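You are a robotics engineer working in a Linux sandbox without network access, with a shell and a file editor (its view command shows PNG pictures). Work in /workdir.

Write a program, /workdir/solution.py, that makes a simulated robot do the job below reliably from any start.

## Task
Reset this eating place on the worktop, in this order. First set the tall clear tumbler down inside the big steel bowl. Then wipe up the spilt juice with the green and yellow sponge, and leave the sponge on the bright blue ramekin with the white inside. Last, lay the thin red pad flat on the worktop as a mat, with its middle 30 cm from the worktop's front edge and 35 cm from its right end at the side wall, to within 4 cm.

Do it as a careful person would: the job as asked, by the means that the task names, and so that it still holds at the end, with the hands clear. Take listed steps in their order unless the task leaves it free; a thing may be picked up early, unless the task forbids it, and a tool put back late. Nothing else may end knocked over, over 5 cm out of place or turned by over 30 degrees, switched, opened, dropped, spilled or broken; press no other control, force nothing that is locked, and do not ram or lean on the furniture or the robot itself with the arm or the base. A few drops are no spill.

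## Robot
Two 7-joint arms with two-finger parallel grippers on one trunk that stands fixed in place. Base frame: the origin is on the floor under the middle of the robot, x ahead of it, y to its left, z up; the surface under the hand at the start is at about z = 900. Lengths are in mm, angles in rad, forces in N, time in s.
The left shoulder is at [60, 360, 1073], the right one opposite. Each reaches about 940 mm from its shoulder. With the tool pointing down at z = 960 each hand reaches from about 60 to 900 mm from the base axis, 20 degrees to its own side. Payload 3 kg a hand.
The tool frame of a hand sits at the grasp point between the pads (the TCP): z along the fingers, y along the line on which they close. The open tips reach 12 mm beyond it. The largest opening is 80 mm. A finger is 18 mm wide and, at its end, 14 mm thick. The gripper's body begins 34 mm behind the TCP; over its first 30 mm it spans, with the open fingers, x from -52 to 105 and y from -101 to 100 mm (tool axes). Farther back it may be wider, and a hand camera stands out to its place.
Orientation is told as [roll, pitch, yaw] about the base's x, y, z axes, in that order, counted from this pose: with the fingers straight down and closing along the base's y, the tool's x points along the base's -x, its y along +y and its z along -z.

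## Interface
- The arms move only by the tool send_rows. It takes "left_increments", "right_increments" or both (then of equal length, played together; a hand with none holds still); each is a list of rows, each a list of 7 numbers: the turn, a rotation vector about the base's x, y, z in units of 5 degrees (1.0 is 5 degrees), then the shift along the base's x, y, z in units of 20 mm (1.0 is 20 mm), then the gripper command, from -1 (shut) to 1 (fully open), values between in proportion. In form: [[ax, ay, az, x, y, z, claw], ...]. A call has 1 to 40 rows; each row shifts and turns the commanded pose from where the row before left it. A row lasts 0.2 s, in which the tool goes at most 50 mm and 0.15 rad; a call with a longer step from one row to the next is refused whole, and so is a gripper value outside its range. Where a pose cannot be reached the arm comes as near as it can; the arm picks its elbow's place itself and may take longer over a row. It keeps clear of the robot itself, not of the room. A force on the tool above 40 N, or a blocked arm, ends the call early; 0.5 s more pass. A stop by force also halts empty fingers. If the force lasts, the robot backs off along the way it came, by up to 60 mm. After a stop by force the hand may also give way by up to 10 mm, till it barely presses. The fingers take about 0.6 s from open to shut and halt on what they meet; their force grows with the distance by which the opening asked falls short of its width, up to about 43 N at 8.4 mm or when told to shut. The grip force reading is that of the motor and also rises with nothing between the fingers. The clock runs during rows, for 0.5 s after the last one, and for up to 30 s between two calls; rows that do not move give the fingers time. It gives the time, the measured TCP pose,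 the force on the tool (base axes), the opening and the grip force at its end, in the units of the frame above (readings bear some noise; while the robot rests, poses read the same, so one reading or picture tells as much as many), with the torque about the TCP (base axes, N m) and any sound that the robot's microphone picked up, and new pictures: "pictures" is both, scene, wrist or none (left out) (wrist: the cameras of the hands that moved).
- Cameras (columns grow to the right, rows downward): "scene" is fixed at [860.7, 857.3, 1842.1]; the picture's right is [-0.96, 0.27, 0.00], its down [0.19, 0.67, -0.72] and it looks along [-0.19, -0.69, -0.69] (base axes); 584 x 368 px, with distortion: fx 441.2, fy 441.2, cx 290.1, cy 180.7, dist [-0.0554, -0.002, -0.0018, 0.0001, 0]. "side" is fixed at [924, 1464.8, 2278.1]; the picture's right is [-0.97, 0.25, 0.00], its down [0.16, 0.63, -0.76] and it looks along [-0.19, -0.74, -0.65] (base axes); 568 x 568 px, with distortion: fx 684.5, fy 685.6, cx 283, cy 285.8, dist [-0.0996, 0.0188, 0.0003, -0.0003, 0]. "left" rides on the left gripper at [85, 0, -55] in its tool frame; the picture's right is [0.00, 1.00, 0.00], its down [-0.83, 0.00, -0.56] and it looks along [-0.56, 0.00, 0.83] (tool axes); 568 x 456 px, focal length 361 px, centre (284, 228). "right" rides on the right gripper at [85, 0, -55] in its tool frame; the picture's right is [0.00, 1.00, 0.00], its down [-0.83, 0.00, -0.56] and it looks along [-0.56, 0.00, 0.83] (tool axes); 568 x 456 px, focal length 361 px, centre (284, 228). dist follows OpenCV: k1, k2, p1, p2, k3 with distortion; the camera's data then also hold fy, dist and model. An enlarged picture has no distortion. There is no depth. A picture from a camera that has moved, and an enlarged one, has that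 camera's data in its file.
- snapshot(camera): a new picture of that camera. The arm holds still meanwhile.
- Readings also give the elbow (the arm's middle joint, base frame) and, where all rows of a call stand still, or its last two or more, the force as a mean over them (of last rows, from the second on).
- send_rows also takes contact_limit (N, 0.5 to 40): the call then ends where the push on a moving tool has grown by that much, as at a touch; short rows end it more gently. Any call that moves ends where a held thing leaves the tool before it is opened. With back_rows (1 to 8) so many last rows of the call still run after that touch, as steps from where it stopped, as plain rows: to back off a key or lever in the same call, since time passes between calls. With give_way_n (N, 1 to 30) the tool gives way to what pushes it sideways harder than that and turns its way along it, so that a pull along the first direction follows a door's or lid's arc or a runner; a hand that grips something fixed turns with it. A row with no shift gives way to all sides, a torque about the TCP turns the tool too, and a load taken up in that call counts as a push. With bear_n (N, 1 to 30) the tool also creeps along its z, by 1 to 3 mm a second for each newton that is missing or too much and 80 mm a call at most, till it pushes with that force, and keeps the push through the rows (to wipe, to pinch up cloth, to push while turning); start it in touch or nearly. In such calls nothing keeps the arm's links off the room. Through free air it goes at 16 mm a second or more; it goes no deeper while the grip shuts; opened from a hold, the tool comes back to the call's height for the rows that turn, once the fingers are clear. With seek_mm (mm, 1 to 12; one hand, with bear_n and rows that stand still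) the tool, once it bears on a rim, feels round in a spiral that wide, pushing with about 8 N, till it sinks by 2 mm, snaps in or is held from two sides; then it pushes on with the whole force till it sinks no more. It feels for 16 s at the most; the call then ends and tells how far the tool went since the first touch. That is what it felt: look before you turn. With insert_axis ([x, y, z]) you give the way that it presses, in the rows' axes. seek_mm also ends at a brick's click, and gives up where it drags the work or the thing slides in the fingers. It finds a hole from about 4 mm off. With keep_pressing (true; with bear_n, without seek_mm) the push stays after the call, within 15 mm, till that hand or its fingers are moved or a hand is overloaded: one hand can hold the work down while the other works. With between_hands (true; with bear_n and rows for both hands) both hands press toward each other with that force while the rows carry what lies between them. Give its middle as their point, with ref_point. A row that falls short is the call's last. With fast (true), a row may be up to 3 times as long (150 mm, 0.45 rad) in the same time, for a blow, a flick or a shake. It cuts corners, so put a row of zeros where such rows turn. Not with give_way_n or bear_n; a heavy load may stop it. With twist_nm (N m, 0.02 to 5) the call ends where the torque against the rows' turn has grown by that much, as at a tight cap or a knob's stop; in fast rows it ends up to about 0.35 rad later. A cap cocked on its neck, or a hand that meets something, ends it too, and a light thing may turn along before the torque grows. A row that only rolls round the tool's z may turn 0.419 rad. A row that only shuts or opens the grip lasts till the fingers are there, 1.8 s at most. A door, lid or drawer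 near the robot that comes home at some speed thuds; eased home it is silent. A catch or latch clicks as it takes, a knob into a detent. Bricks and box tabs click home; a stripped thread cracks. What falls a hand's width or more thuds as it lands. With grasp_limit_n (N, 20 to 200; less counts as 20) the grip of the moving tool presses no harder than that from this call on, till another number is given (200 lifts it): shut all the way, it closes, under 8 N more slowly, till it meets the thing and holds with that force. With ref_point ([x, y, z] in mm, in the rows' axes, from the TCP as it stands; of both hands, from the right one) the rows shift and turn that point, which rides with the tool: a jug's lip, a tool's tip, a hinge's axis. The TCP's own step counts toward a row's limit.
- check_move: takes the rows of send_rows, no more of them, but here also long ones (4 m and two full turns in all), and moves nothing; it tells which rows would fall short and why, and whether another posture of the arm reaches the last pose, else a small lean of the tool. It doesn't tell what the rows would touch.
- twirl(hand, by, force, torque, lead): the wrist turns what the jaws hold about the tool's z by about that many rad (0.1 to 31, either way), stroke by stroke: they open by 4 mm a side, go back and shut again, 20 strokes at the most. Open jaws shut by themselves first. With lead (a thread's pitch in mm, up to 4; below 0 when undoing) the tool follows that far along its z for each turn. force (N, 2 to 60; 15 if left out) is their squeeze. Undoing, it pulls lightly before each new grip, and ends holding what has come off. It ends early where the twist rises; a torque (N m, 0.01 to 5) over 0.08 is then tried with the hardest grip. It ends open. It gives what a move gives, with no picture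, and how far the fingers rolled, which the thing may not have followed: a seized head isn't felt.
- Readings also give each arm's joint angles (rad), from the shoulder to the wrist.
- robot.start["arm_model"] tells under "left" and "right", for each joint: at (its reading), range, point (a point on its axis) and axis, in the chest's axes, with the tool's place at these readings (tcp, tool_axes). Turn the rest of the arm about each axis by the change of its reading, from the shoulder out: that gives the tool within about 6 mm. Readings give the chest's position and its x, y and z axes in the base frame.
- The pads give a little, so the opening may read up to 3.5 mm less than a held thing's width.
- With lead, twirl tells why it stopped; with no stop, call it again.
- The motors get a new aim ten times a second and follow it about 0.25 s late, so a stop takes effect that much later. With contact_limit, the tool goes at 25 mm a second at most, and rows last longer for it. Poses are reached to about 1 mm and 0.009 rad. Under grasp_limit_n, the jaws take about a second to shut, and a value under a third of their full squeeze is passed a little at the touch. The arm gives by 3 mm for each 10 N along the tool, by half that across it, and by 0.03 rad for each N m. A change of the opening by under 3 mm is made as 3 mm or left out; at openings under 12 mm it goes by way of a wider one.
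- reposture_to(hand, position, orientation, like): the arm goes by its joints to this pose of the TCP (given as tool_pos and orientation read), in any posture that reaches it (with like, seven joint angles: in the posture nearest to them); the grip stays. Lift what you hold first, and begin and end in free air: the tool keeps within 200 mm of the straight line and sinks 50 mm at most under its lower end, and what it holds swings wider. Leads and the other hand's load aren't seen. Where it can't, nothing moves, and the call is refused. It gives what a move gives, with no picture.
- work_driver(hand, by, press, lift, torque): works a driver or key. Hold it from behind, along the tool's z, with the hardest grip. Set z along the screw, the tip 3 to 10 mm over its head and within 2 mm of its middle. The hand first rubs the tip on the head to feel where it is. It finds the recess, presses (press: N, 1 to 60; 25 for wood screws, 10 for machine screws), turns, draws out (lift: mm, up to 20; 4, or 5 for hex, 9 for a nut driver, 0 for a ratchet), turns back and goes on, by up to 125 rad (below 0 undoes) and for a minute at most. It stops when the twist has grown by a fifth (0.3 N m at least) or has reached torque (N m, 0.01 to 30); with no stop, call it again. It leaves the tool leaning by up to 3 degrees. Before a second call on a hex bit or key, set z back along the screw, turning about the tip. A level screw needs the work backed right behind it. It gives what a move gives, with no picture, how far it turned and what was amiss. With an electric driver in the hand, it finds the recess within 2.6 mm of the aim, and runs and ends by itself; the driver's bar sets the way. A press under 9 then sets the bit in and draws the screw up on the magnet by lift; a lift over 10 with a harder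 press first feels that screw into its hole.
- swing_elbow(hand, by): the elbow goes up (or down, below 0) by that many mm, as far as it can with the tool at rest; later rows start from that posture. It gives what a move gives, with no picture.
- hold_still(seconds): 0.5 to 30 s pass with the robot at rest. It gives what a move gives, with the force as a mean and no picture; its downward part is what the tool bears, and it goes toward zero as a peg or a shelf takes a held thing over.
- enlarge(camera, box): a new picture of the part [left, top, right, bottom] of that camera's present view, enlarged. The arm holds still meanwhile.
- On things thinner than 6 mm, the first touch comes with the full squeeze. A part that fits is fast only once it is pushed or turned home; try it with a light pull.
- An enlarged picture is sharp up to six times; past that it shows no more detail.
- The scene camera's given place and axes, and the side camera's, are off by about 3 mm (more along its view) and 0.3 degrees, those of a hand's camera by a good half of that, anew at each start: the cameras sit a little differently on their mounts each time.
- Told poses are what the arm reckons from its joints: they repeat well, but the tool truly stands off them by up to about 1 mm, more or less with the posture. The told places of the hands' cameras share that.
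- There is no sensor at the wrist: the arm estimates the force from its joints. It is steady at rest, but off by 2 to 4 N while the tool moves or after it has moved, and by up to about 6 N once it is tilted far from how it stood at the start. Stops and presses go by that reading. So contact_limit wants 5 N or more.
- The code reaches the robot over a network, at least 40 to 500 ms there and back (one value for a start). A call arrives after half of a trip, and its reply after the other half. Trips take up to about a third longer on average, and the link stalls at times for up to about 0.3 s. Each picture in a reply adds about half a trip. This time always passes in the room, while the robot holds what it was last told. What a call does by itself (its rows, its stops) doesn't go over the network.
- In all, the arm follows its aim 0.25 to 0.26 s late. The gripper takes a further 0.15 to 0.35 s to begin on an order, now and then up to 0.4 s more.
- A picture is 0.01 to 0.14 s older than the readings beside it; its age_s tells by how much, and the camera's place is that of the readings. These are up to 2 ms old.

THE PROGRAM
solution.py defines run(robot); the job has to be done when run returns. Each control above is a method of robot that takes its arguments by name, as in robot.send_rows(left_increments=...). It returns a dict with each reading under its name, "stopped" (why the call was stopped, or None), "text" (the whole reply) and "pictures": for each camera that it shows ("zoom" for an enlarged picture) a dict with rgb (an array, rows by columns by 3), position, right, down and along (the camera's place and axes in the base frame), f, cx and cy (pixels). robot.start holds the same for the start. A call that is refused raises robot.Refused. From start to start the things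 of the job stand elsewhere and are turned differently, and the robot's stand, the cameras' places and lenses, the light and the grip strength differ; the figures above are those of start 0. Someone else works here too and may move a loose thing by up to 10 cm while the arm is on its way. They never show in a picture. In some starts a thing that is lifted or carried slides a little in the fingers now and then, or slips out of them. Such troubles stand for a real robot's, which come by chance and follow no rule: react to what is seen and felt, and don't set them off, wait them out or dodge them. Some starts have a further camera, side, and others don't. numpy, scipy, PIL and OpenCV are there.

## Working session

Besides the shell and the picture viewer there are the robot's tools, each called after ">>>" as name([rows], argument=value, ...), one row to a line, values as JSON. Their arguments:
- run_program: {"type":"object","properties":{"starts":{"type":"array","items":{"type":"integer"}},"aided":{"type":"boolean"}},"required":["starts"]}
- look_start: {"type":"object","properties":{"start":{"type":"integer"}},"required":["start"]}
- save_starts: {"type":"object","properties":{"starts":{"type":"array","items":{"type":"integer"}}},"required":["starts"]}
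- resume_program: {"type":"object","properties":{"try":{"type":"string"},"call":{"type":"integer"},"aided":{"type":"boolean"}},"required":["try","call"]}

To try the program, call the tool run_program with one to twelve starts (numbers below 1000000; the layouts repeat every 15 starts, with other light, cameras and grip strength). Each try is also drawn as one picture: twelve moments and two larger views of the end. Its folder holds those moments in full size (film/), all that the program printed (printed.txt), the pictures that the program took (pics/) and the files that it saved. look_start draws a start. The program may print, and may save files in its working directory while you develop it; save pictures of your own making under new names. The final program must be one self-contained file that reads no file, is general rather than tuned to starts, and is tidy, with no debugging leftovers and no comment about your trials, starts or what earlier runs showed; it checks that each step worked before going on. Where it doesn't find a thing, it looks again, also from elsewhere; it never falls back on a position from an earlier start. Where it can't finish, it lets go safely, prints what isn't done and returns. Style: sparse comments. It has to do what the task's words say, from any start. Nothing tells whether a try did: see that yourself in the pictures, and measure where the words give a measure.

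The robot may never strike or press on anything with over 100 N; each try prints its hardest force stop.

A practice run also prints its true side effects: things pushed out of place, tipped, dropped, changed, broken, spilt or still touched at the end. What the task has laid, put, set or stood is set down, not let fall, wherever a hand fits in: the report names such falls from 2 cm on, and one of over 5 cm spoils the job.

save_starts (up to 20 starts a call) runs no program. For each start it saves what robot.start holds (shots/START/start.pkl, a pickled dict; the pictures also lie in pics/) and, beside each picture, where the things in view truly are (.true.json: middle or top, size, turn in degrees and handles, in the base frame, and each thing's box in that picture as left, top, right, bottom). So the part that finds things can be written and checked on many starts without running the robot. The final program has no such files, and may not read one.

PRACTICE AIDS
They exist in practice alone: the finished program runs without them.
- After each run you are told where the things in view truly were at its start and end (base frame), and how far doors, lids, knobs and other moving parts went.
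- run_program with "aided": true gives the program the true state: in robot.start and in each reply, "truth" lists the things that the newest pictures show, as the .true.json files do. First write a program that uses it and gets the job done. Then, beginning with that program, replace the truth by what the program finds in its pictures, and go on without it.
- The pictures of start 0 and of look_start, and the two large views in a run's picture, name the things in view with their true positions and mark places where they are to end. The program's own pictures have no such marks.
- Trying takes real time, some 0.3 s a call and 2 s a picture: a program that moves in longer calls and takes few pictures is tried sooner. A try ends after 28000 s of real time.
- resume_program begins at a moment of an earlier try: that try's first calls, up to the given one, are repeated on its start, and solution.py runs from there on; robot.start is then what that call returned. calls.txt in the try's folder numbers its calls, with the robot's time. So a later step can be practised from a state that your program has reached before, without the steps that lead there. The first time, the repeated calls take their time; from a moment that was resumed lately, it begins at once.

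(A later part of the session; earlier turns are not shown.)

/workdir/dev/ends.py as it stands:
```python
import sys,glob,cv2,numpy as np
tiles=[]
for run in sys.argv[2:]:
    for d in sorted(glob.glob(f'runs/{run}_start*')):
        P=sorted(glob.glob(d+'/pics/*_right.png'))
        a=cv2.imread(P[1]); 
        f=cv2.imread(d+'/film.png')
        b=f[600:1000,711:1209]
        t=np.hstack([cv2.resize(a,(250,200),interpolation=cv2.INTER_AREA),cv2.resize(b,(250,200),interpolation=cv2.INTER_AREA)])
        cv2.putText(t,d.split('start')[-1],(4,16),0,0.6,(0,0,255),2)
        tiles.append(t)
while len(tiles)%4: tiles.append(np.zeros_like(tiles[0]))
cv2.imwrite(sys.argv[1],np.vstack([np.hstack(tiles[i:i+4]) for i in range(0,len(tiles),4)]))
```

>>> run_program(starts=[6060,6061,6062,6063,6064,6065,6066,6067,6068,6069,6070,6071])

```text
start 6060: the program ran to its end; ended at 210 s after 127 calls; force stops 0; side effects: none; picture: runs/065_start6060/film.png
truly, at the start (base frame, mm): cut glass tumbler middle [756.0, -277.0, 959.0], turned 153.0 degrees; steel mixing bowl middle [508.0, 276.0, 953.0], turned -77.0 degrees; sponge middle [571.0, 74.0, 916.0]; ramekin middle [700.0, 20.0, 923.0], turned -90.0 degrees; scouring pad middle [537.0, -334.0, 905.0], turned 161.0 degrees; right end of the worktop top [965.0, -320.0, 900.0], turned -90.0 degrees; oil bottle cap middle [820.0, 285.0, 1113.0], turned -80.0 degrees; oil bottle middle [820.0, 285.0, 1009.0], turned -80.0 degrees; yellow egg separator middle [720.0, 138.0, 944.0], turned -115.0 degrees; salt pot middle [700.0, 285.0, 920.0], turned -90.0 degrees; clean floral bowl middle [730.0, 160.0, 928.0], turned -90.0 degrees; lemon juice jug middle [715.0, 395.0, 940.0], turned 110.0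 degrees; kitchen scale tare button middle [884.0, 135.0, 919.0], slid to -0.0 (shut 0.0, open 2.0)
truly, at the end (base frame, mm): cut glass tumbler middle [507.0, 273.0, 962.0], turned -159.0 degrees; steel mixing bowl middle [508.0, 276.0, 953.0], turned -77.0 degrees; sponge middle [700.0, 14.0, 962.0]; ramekin middle [700.0, 20.0, 923.0], turned -90.0 degrees; scouring pad middle [696.0, -196.0, 905.0], turned 161.0 degrees; right end of the worktop top [965.0, -320.0, 900.0], turned -90.0 degrees
truly, parts that move: kitchen scale tare button slides from 0 (shut) to 2 (open) mm: -0 at the start, -0 to -0 on the way, -0 at the end; dial turns from 0 (shut) to 355 (open) degrees: 0 at the start, 0 to 0 on the way, 0 at the end
All done.

start 6061: the program ran to its end; ended at 196 s after 124 calls; force stops 0; side effects: none; picture: runs/065_start6061/film.png
truly, at the start (base frame, mm): cut glass tumbler middle [729.0, -216.0, 959.0], turned -50.0 degrees; steel mixing bowl middle [530.0, 170.0, 953.0], turned -90.0 degrees; sponge middle [577.0, -6.0, 916.0]; ramekin middle [700.0, 20.0, 923.0], turned -90.0 degrees; scouring pad middle [460.0, -332.0, 905.0], turned 54.0 degrees; right end of the worktop top [965.0, -320.0, 900.0], turned -90.0 degrees; oil bottle cap middle [820.0, 285.0, 1113.0], turned -80.0 degrees; yellow egg separator middle [720.0, 138.0, 944.0], turned -115.0 degrees; oil bottle middle [820.0, 285.0, 1009.0], turned -80.0 degrees; salt pot middle [700.0, 285.0, 920.0], turned -90.0 degrees; clean floral bowl middle [730.0, 160.0, 928.0], turned -90.0 degrees
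truly, at the end (base frame, mm): cut glass tumbler middle [529.0, 170.0, 962.0], turned -14.0 degrees; steel mixing bowl middle [530.0, 170.0, 953.0], turned -90.0 degrees; sponge middle [700.0, 16.0, 962.0]; ramekin middle [700.0, 20.0, 923.0], turned -90.0 degrees; scouring pad middle [695.0, -199.0, 905.0], turned 54.0 degrees; right end of the worktop top [965.0, -320.0, 900.0], turned -90.0 degrees
truly, parts that move: dial turns from 0 (shut) to 355 (open) degrees: 0 at the start, 0 to 0 on the way, 0 at the end; kitchen scale tare button slides from 0 (shut) to 2 (open) mm: -0 at the start, -0 to -0 on the way, -0 at the end
All done.

start 6062: the program ran to its end; ended at 227 s after 125 calls; force stops 0; side effects: none; picture: runs/065_start6062/film.png
truly, at the start (base frame, mm): cut glass tumbler middle [898.0, -296.0, 959.0], turned -146.0 degrees; steel mixing bowl middle [541.0, 168.0, 953.0], turned 94.0 degrees; sponge middle [534.0, -37.0, 916.0]; ramekin middle [750.0, 20.0, 923.0], turned -90.0 degrees; scouring pad middle [714.0, -360.0, 905.0], turned -113.0 degrees; right end of the worktop top [1015.0, -320.0, 900.0], turned -90.0 degrees; oil bottle cap middle [870.0, 285.0, 1113.0], turned -80.0 degrees; yellow egg separator middle [770.0, 138.0, 944.0], turned -115.0 degrees; clean floral bowl middle [780.0, 160.0, 928.0], turned -90.0 degrees; salt pot middle [750.0, 285.0, 920.0], turned -90.0 degrees; oil bottle middle [870.0, 285.0, 1009.0], turned -80.0 degrees; lemon juice jug middle [765.0, 395.0, 940.0], turned 110.0 degrees
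truly, at the end (base frame, mm): cut glass tumbler middle [538.0, 166.0, 962.0], turned -105.0 degrees; steel mixing bowl middle [541.0, 168.0, 953.0], turned 94.0 degrees; sponge middle [748.0, 15.0, 962.0]; ramekin middle [750.0, 20.0, 923.0], turned -90.0 degrees; scouring pad middle [751.0, -196.0, 905.0], turned -114.0 degrees; right end of the worktop top [1015.0, -320.0, 900.0], turned -90.0 degrees
truly, parts that move: dial turns from 0 (shut) to 355 (open) degrees: 0 at the start, 0 to 0 on the way, 0 at the end; kitchen scale tare button slides from 0 (shut) to 2 (open) mm: -0 at the start, -0 to -0 on the way, -0 at the end
All done.

start 6063: the program ran to its end; ended at 228 s after 142 calls; force stops 0; side effects: none; picture: runs/065_start6063/film.png
truly, at the start (base frame, mm): cut glass tumbler middle [764.0, -226.0, 959.0], turned -38.0 degrees; steel mixing bowl middle [504.0, 157.0, 953.0], turned -179.0 degrees; sponge middle [461.0, -49.0, 916.0]; ramekin middle [733.0, -39.0, 923.0], turned -170.0 degrees; scouring pad middle [606.0, -412.0, 905.0], turned -128.0 degrees; right end of the worktop top [965.0, -320.0, 900.0], turned -90.0 degrees; oil bottle cap middle [820.0, 285.0, 1113.0], turned -80.0 degrees; yellow egg separator middle [720.0, 138.0, 944.0], turned -115.0 degrees
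truly, at the end (base frame, mm): cut glass tumbler middle [501.0, 152.0, 962.0], turned 4.0 degrees; steel mixing bowl middle [504.0, 157.0, 953.0], turned -179.0 degrees; sponge middle [735.0, -38.0, 962.0]; ramekin middle [733.0, -39.0, 923.0], turned -170.0 degrees; scouring pad middle [698.0, -196.0, 905.0], turned -128.0 degrees; right end of the worktop top [965.0, -320.0, 900.0], turned -90.0 degrees
truly, parts that move: dial turns from 0 (shut) to 355 (open) degrees: 0 at the start, 0 to 0 on the way, 0 at the end; kitchen scale tare button slides from 0 (shut) to 2 (open) mm: -0 at the start, -0 to -0 on the way, -0 at the end
leave the sponge on the ramekin: the ramekin has been moved
All done.

start 6064: the program ran to its end; ended at 212 s after 122 calls; force stops 0; side effects: none; picture: runs/065_start6064/film.png
truly, at the start (base frame, mm): cut glass tumbler middle [881.0, -288.0, 959.0], turned 40.0 degrees; steel mixing bowl middle [580.0, 170.0, 953.0], turned -90.0 degrees; sponge middle [548.0, -54.0, 916.0]; ramekin middle [750.0, 20.0, 923.0], turned -90.0 degrees; scouring pad middle [548.0, -359.0, 905.0], turned 143.0 degrees; right end of the worktop top [1015.0, -320.0, 900.0], turned -90.0 degrees; yellow egg separator middle [770.0, 138.0, 944.0], turned -115.0 degrees
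truly, at the end (base frame, mm): cut glass tumbler middle [577.0, 166.0, 962.0], turned 81.0 degrees; steel mixing bowl middle [580.0, 170.0, 953.0], turned -90.0 degrees; sponge middle [754.0, 11.0, 962.0]; ramekin middle [750.0, 20.0, 923.0], turned -90.0 degrees; scouring pad middle [749.0, -198.0, 905.0], turned 144.0 degrees; right end of the worktop top [1015.0, -320.0, 900.0], turned -90.0 degrees
truly, parts that move: dial turns from 0 (shut) to 355 (open) degrees: 0 at the start, 0 to 0 on the way, 0 at the end; kitchen scale tare button slides from 0 (shut) to 2 (open) mm: -0 at the start, -0 to -0 on the way, -0 at the end
All done.

start 6065: the program ran to its end; ended at 211 s after 124 calls; force stops 0; side effects: none; picture: runs/065_start6065/film.png
truly, at the start (base frame, mm): cut glass tumbler middle [733.0, -303.0, 959.0], turned -119.0 degrees; steel mixing bowl middle [530.0, 120.0, 953.0], turned -90.0 degrees; sponge middle [588.0, -81.0, 916.0]; ramekin middle [717.0, -77.0, 923.0], turned 18.0 degrees; scouring pad middle [507.0, -387.0, 905.0], turned -12.0 degrees; right end of the worktop top [965.0, -370.0, 900.0], turned -90.0 degrees; oil bottle cap middle [820.0, 235.0, 1113.0], turned -80.0 degrees; yellow egg separator middle [720.0, 88.0, 944.0], turned -115.0 degrees; clean floral bowl middle [730.0, 110.0, 928.0], turned -90.0 degrees; salt pot middle [700.0, 235.0, 920.0], turned -90.0 degrees; oil bottle middle [820.0, 235.0, 1009.0], turned -80.0 degrees; lemon juice jug middle [715.0, 345.0, 940.0], turned 110.0 degrees; kitchen scale tare button middle [884.0, 85.0, 919.0], slid to -0.0 (shut 0.0, open 2.0)
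truly, at the end (base frame, mm): cut glass tumbler middle [527.0, 118.0, 962.0], turned -79.0 degrees; steel mixing bowl middle [530.0, 120.0, 953.0], turned -90.0 degrees; sponge middle [719.0, -76.0, 962.0]; ramekin middle [717.0, -77.0, 923.0], turned 18.0 degrees; scouring pad middle [695.0, -245.0, 905.0], turned -12.0 degrees; right end of the worktop top [965.0, -370.0, 900.0], turned -90.0 degrees
truly, parts that move: kitchen scale tare button slides from 0 (shut) to 2 (open) mm: -0 at the start, -0 to -0 on the way, -0 at the end; dial turns from 0 (shut) to 355 (open) degrees: 0 at the start, 0 to 0 on the way, 0 at the end
All done.

start 6066: the program ran to its end; ended at 220 s after 136 calls; force stops 0; side effects: none; picture: runs/065_start6066/film.png
truly, at the start (base frame, mm): cut glass tumbler middle [705.0, -389.0, 959.0], turned -168.0 degrees; steel mixing bowl middle [530.0, 120.0, 953.0], turned -90.0 degrees; sponge middle [603.0, -92.0, 916.0]; ramekin middle [766.0, -111.0, 923.0], turned -170.0 degrees; scouring pad middle [536.0, -400.0, 905.0], turned -2.0 degrees; right end of the worktop top [965.0, -370.0, 900.0], turned -90.0 degrees; oil bottle cap middle [820.0, 235.0, 1113.0], turned -80.0 degrees; yellow egg separator middle [720.0, 88.0, 944.0], turned -115.0 degrees; clean floral bowl middle [730.0, 110.0, 928.0], turned -90.0 degrees; salt pot middle [700.0, 235.0, 920.0], turned -90.0 degrees; oil bottle middle [820.0, 235.0, 1009.0], turned -80.0 degrees
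truly, at the end (base frame, mm): cut glass tumbler middle [527.0, 118.0, 962.0], turned -93.0 degrees; steel mixing bowl middle [530.0, 120.0, 953.0], turned -90.0 degrees; sponge middle [767.0, -108.0, 962.0]; ramekin middle [766.0, -111.0, 923.0], turned -170.0 degrees; scouring pad middle [695.0, -250.0, 905.0], turned -1.0 degrees; right end of the worktop top [965.0, -370.0, 900.0], turned -90.0 degrees
truly, parts that move: dial turns from 0 (shut) to 355 (open) degrees: 0 at the start, 0 to 0 on the way, 0 at the end; kitchen scale tare button slides from 0 (shut) to 2 (open) mm: -0 at the start, -0 to -0 on the way, -0 at the end
All done.

start 6067: the program ran to its end; ended at 259 s after 146 calls; force stops 0; side effects: none; picture: runs/065_start6067/film.png
truly, at the start (base frame, mm): cut glass tumbler middle [826.0, -238.0, 959.0], turned 76.0 degrees; steel mixing bowl middle [580.0, 170.0, 953.0], turned -90.0 degrees; sponge middle [541.0, -8.0, 916.0]; ramekin middle [849.0, -34.0, 923.0], turned -88.0 degrees; scouring pad middle [520.0, -264.0, 905.0], turned 66.0 degrees; right end of the worktop top [1015.0, -320.0, 900.0], turned -90.0 degrees; yellow egg separator middle [770.0, 138.0, 944.0], turned -115.0 degrees
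truly, at the end (base frame, mm): cut glass tumbler middle [581.0, 171.0, 962.0], turned 112.0 degrees; steel mixing bowl middle [580.0, 170.0, 953.0], turned -90.0 degrees; sponge middle [848.0, -34.0, 962.0]; ramekin middle [849.0, -34.0, 923.0], turned -88.0 degrees; scouring pad middle [747.0, -191.0, 905.0], turned 67.0 degrees; right end of the worktop top [1015.0, -320.0, 900.0], turned -90.0 degrees
truly, parts that move: dial turns from 0 (shut) to 355 (open) degrees: 0 at the start, 0 to 0 on the way, 0 at the end; kitchen scale tare button slides from 0 (shut) to 2 (open) mm: -0 at the start, -0 to -0 on the way, -0 at the end
All done.

start 6068: the program ran to its end; ended at 321 s after 165 calls; force stops 0; side effects: none; picture: runs/065_start6068/film.png
truly, at the start (base frame, mm): cut glass tumbler middle [811.0, -203.0, 959.0], turned -128.0 degrees; steel mixing bowl middle [530.0, 170.0, 953.0], turned -90.0 degrees; sponge middle [535.0, 6.0, 916.0]; ramekin middle [700.0, 20.0, 923.0], turned -90.0 degrees; scouring pad middle [484.0, -248.0, 905.0], turned 3.0 degrees; right end of the worktop top [965.0, -320.0, 900.0], turned -90.0 degrees; oil bottle cap middle [820.0, 285.0, 1113.0], turned -80.0 degrees; yellow egg separator middle [720.0, 138.0, 944.0], turned -115.0 degrees; clean floral bowl middle [730.0, 160.0, 928.0], turned -90.0 degrees; oil bottle middle [820.0, 285.0, 1009.0], turned -80.0 degrees; salt pot middle [700.0, 285.0, 920.0], turned -90.0 degrees
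truly, at the end (base frame, mm): cut glass tumbler middle [533.0, 174.0, 962.0], turned -85.0 degrees; steel mixing bowl middle [530.0, 170.0, 953.0], turned -90.0 degrees; sponge middle [702.0, 16.0, 962.0]; ramekin middle [700.0, 20.0, 923.0], turned -90.0 degrees; scouring pad middle [699.0, -191.0, 905.0], turned 3.0 degrees; right end of the worktop top [965.0, -320.0, 900.0], turned -90.0 degrees
truly, parts that move: dial turns from 0 (shut) to 355 (open) degrees: 0 at the start, 0 to 0 on the way, 0 at the end; kitchen scale tare button slides from 0 (shut) to 2 (open) mm: -0 at the start, -0 to -0 on the way, -0 at the end
set the tumbler in the bowl: stopped in row 4 (right hand): the held thing left the tool; the commanded pose is now the measured one
All done.

start 6069: the program ran to its end; ended at 215 s after 127 calls; force stops 0; side effects: none; picture: runs/065_start6069/film.png
truly, at the start (base frame, mm): cut glass tumbler middle [803.0, -354.0, 959.0], turned 80.0 degrees; steel mixing bowl middle [503.0, 247.0, 953.0], turned 164.0 degrees; sponge middle [455.0, -89.0, 916.0]; ramekin middle [700.0, -30.0, 923.0], turned -90.0 degrees; scouring pad middle [467.0, -474.0, 905.0], turned -49.0 degrees; right end of the worktop top [965.0, -370.0, 900.0], turned -90.0 degrees; oil bottle cap middle [820.0, 235.0, 1113.0], turned -80.0 degrees; yellow egg separator middle [720.0, 88.0, 944.0], turned -115.0 degrees
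truly, at the end (base frame, mm): cut glass tumbler middle [500.0, 241.0, 962.0], turned 133.0 degrees; steel mixing bowl middle [503.0, 247.0, 953.0], turned 164.0 degrees; sponge middle [702.0, -34.0, 962.0]; ramekin middle [700.0, -30.0, 923.0], turned -90.0 degrees; scouring pad middle [695.0, -252.0, 905.0], turned -49.0 degrees; right end of the worktop top [965.0, -370.0, 900.0], turned -90.0 degrees
truly, parts that move: dial turns from 0 (shut) to 355 (open) degrees: 0 at the start, 0 to 0 on the way, 0 at the end; kitchen scale tare button slides from 0 (shut) to 2 (open) mm: -0 at the start, -0 to -0 on the way, -0 at the end
All done.

start 6070: the program ran to its end; ended at 205 s after 124 calls; force stops 0; side effects: none; picture: runs/065_start6070/film.png
truly, at the start (base frame, mm): cut glass tumbler middle [778.0, -183.0, 959.0], turned -123.0 degrees; steel mixing bowl middle [562.0, 175.0, 953.0], turned -90.0 degrees; sponge middle [571.0, -15.0, 916.0]; ramekin middle [750.0, 20.0, 923.0], turned -90.0 degrees; scouring pad middle [555.0, -437.0, 905.0], turned -32.0 degrees; right end of the worktop top [1015.0, -320.0, 900.0], turned -90.0 degrees; oil bottle cap middle [870.0, 285.0, 1113.0], turned -80.0 degrees; yellow egg separator middle [770.0, 138.0, 944.0], turned -115.0 degrees; clean floral bowl middle [780.0, 160.0, 928.0], turned -90.0 degrees; salt pot middle [750.0, 285.0, 920.0], turned -90.0 degrees; oil bottle middle [870.0, 285.0, 1009.0], turned -80.0 degrees; lemon juice jug middle [765.0, 395.0, 940.0], turned 110.0 degrees
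truly, at the end (base frame, mm): cut glass tumbler middle [559.0, 171.0, 962.0], turned -90.0 degrees; steel mixing bowl middle [562.0, 175.0, 953.0], turned -90.0 degrees; sponge middle [750.0, 14.0, 962.0]; ramekin middle [750.0, 20.0, 923.0], turned -90.0 degrees; scouring pad middle [745.0, -198.0, 905.0], turned -32.0 degrees; right end of the worktop top [1015.0, -320.0, 900.0], turned -90.0 degrees
truly, parts that move: dial turns from 0 (shut) to 355 (open) degrees: 0 at the start, 0 to 0 on the way, 0 at the end; kitchen scale tare button slides from 0 (shut) to 2 (open) mm: -0 at the start, -0 to -0 on the way, -0 at the end
All done.

start 6071: the program ran to its end; ended at 188 s after 123 calls; force stops 0; side effects: none; picture: runs/065_start6071/film.png
truly, at the start (base frame, mm): cut glass tumbler middle [889.0, -309.0, 959.0], turned -7.0 degrees; steel mixing bowl middle [615.0, 205.0, 953.0], turned 83.0 degrees; sponge middle [553.0, -23.0, 916.0]; ramekin middle [801.0, -28.0, 923.0], turned -127.0 degrees; scouring pad middle [641.0, -410.0, 905.0], turned -43.0 degrees; right end of the worktop top [1065.0, -320.0, 900.0], turned -90.0 degrees
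truly, at the end (base frame, mm): cut glass tumbler middle [611.0, 201.0, 962.0], turned 36.0 degrees; steel mixing bowl middle [615.0, 205.0, 953.0], turned 83.0 degrees; sponge middle [800.0, -26.0, 962.0]; ramekin middle [801.0, -28.0, 923.0], turned -127.0 degrees; scouring pad middle [797.0, -200.0, 905.0], turned -43.0 degrees; right end of the worktop top [1065.0, -320.0, 900.0], turned -90.0 degrees
truly, parts that move: dial turns from 0 (shut) to 355 (open) degrees: 0 at the start, 0 to 0 on the way, 0 at the end; kitchen scale tare button slides from 0 (shut) to 2 (open) mm: -0 at the start, -0 to -0 on the way, -0 at the end
All done.
```

```bash
cd /workdir && python dev/ends.py dev/ends064.png 064 065; python - <<'E'
import cv2,numpy as np,glob
rows=[]
for d in ('064_start6049','064_start6051','064_start6059','065_start6068'):
    fs=sorted(glob.glob(f'/workdir/runs/{d}/film/*.png'))[1:7]
    r=[]
    for f in fs:
        im=cv2.imread(f); h,w=im.shape[:2]; im=cv2.resize(im[:int(h*.8),int(w*.15):int(w*.75)],(330,280))
        cv2.putText(im,d[-4:]+' '+f.split('_')[-1][:-4],(4,18),0,0.6,(0,0,255),2); r.append(im)
    rows.append(np.hstack(r))
cv2.imwrite('/workdir/dev/slips.png',np.vstack(rows))
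E
cmp solution.py dev/solution_v064.py && cmp solution.py runs/065_start6071/solution.py && echo final-ok; grep -n "open(\|pickle\|truth\|#" solution.py | head -20
```

```text
final-ok
21:# Round things, as radii at heights over the foot.
116:# ---------------------------------------------------------------- seeing
471:# ---------------------------------------------------------------- the arm
630:# ---------------------------------------------------------------- planning
766:# ---------------------------------------------------------------- the job
```

View /workdir/dev/ends064.png

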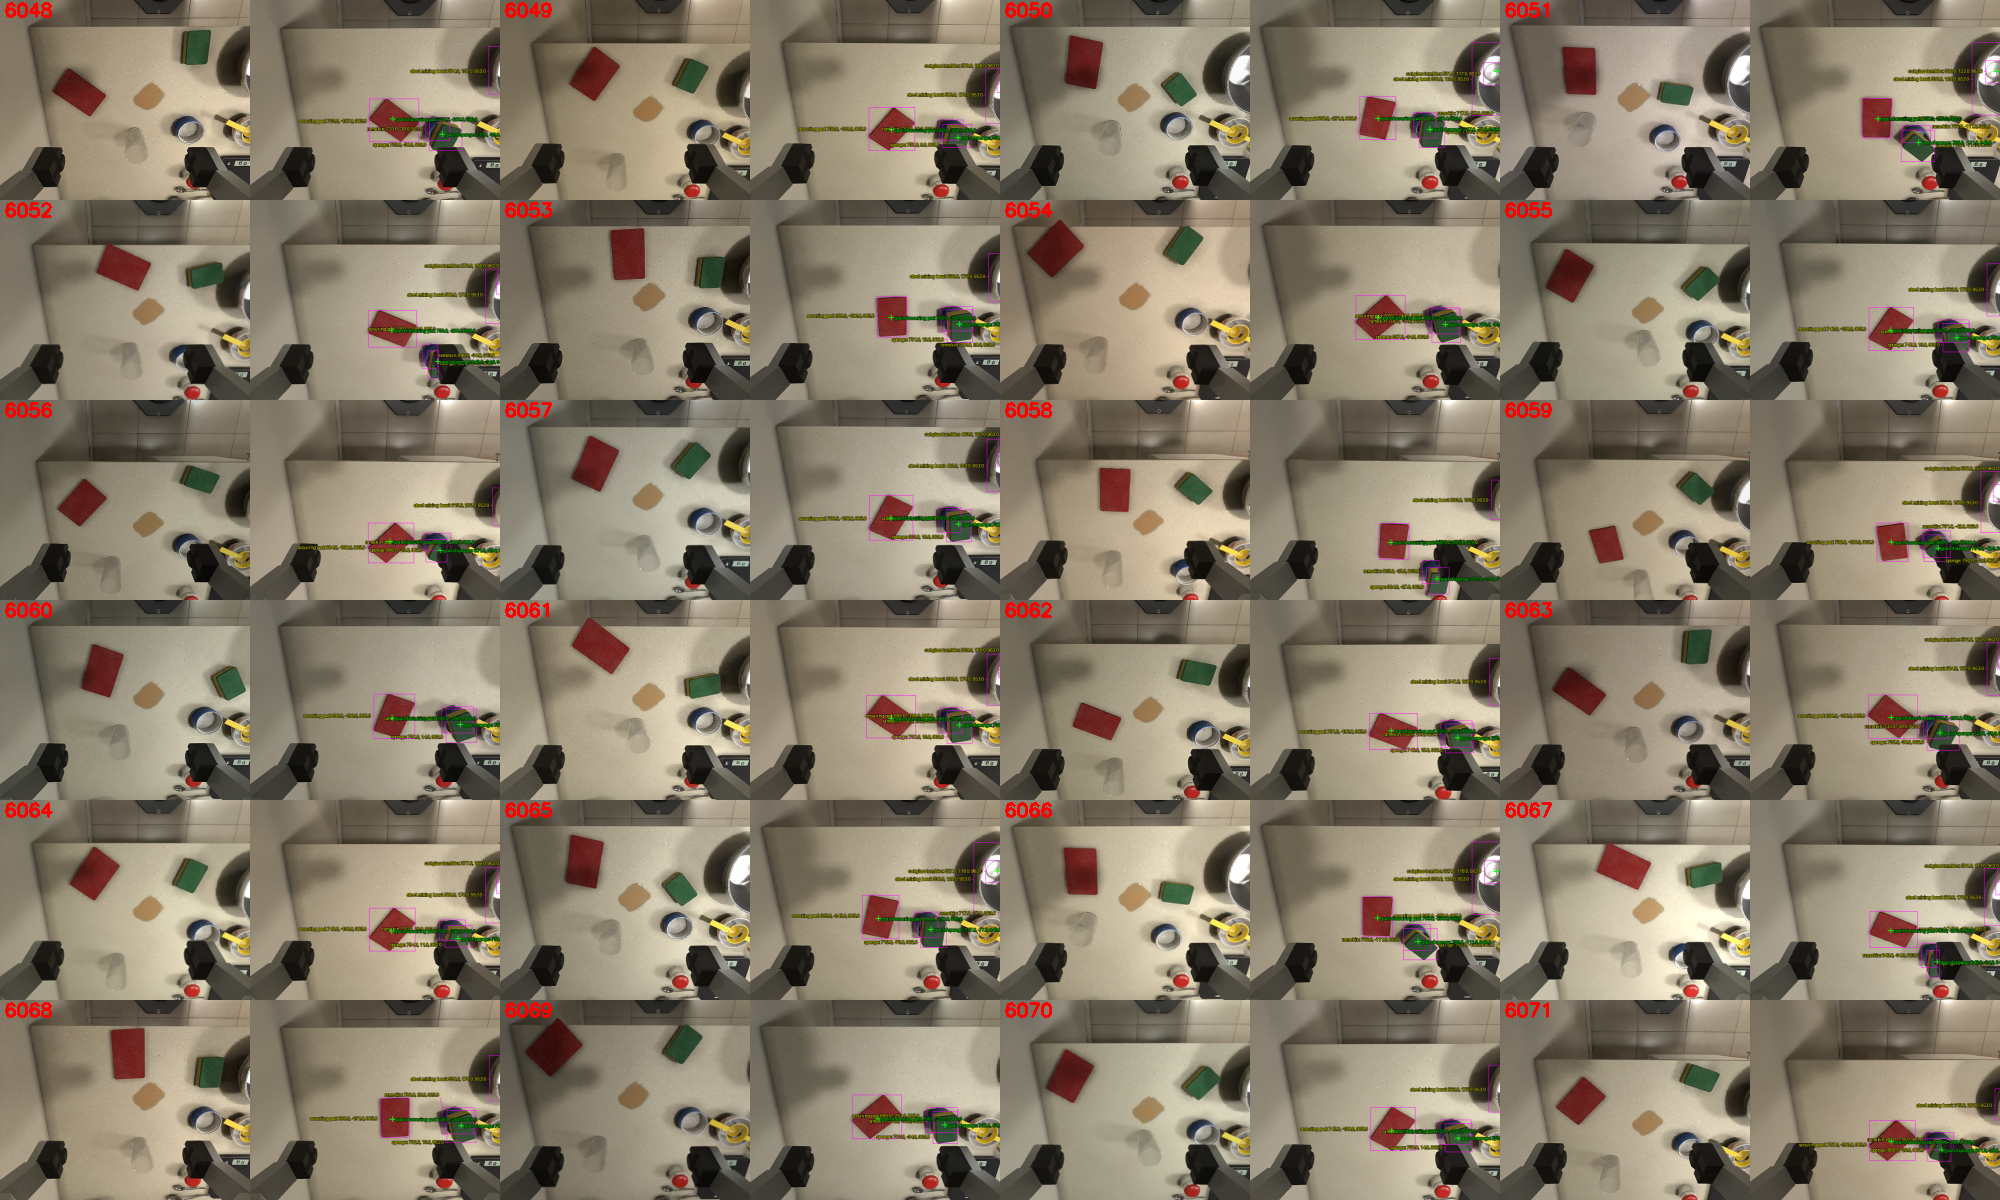

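View /workdir/dev/slips.png

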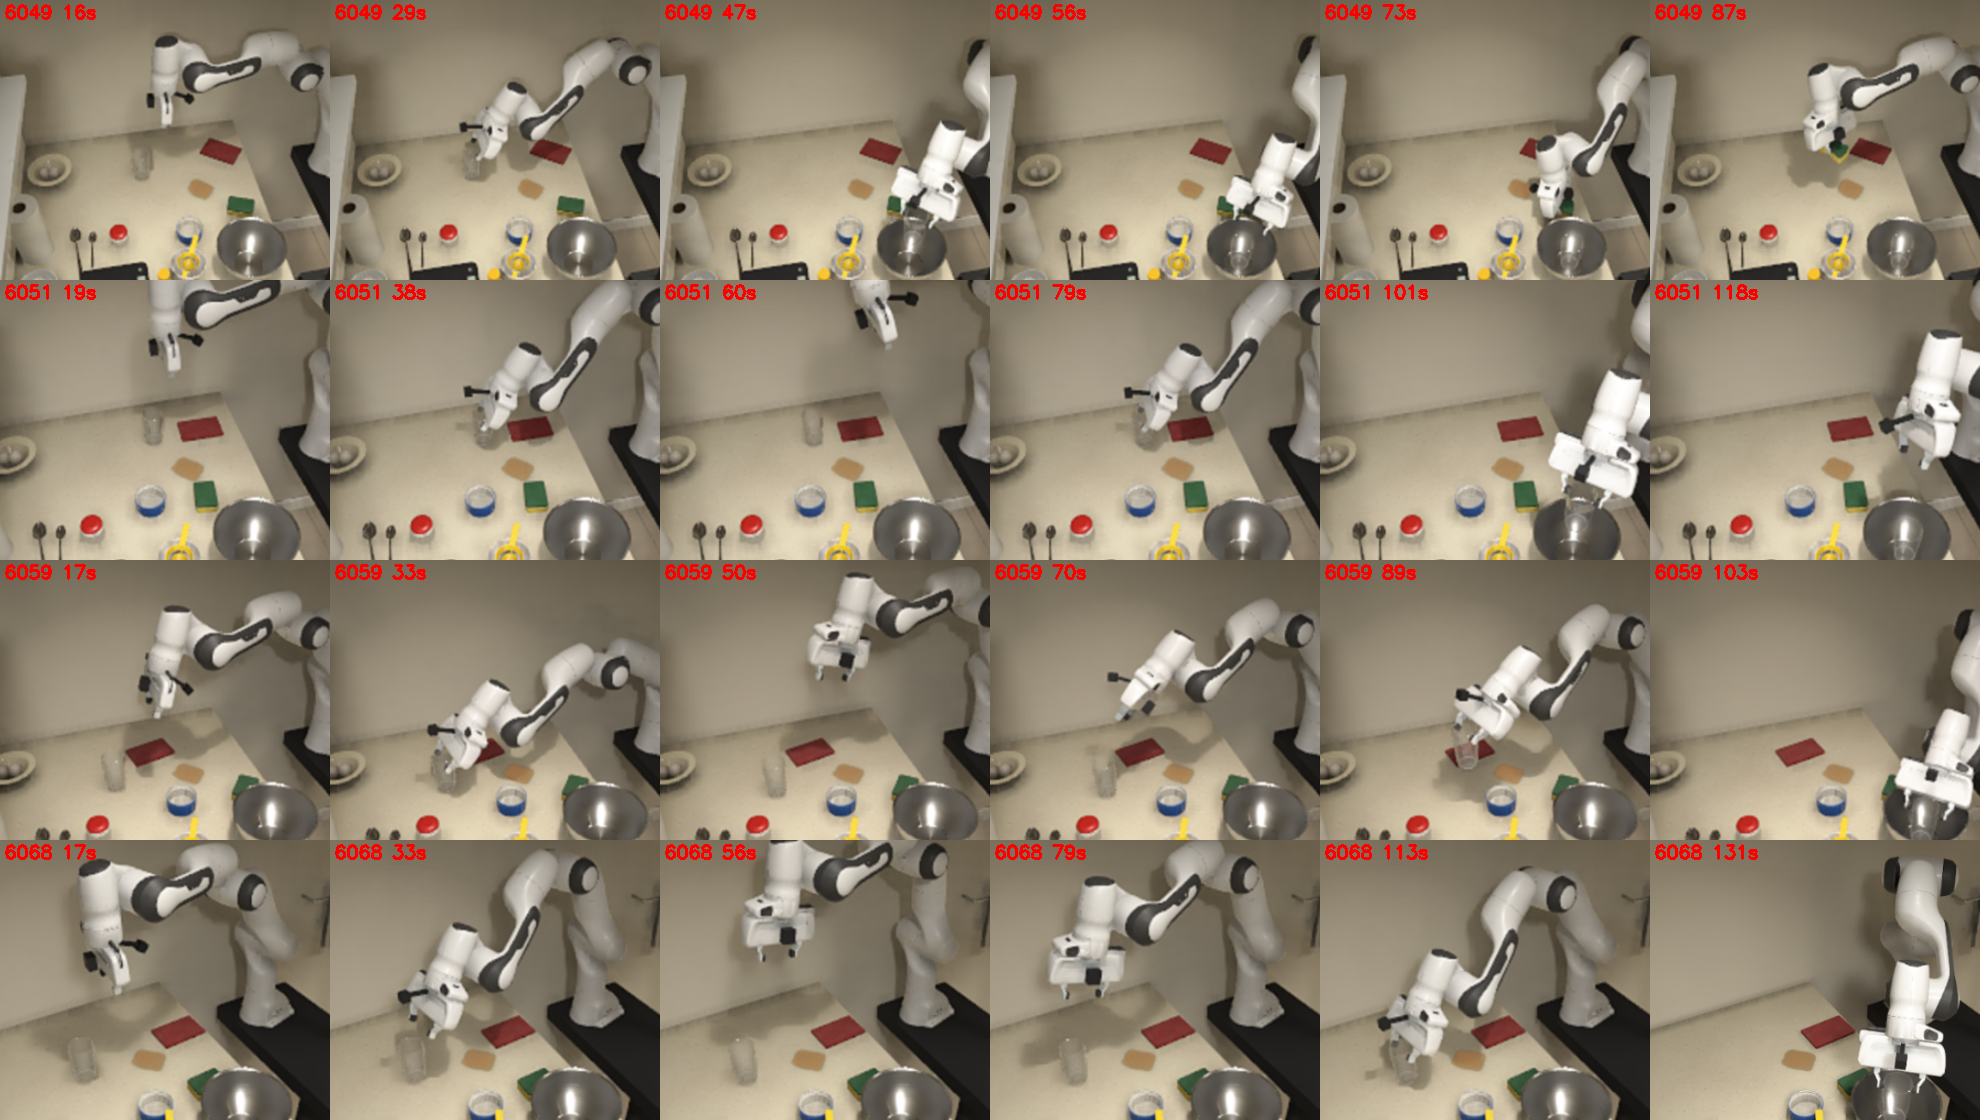

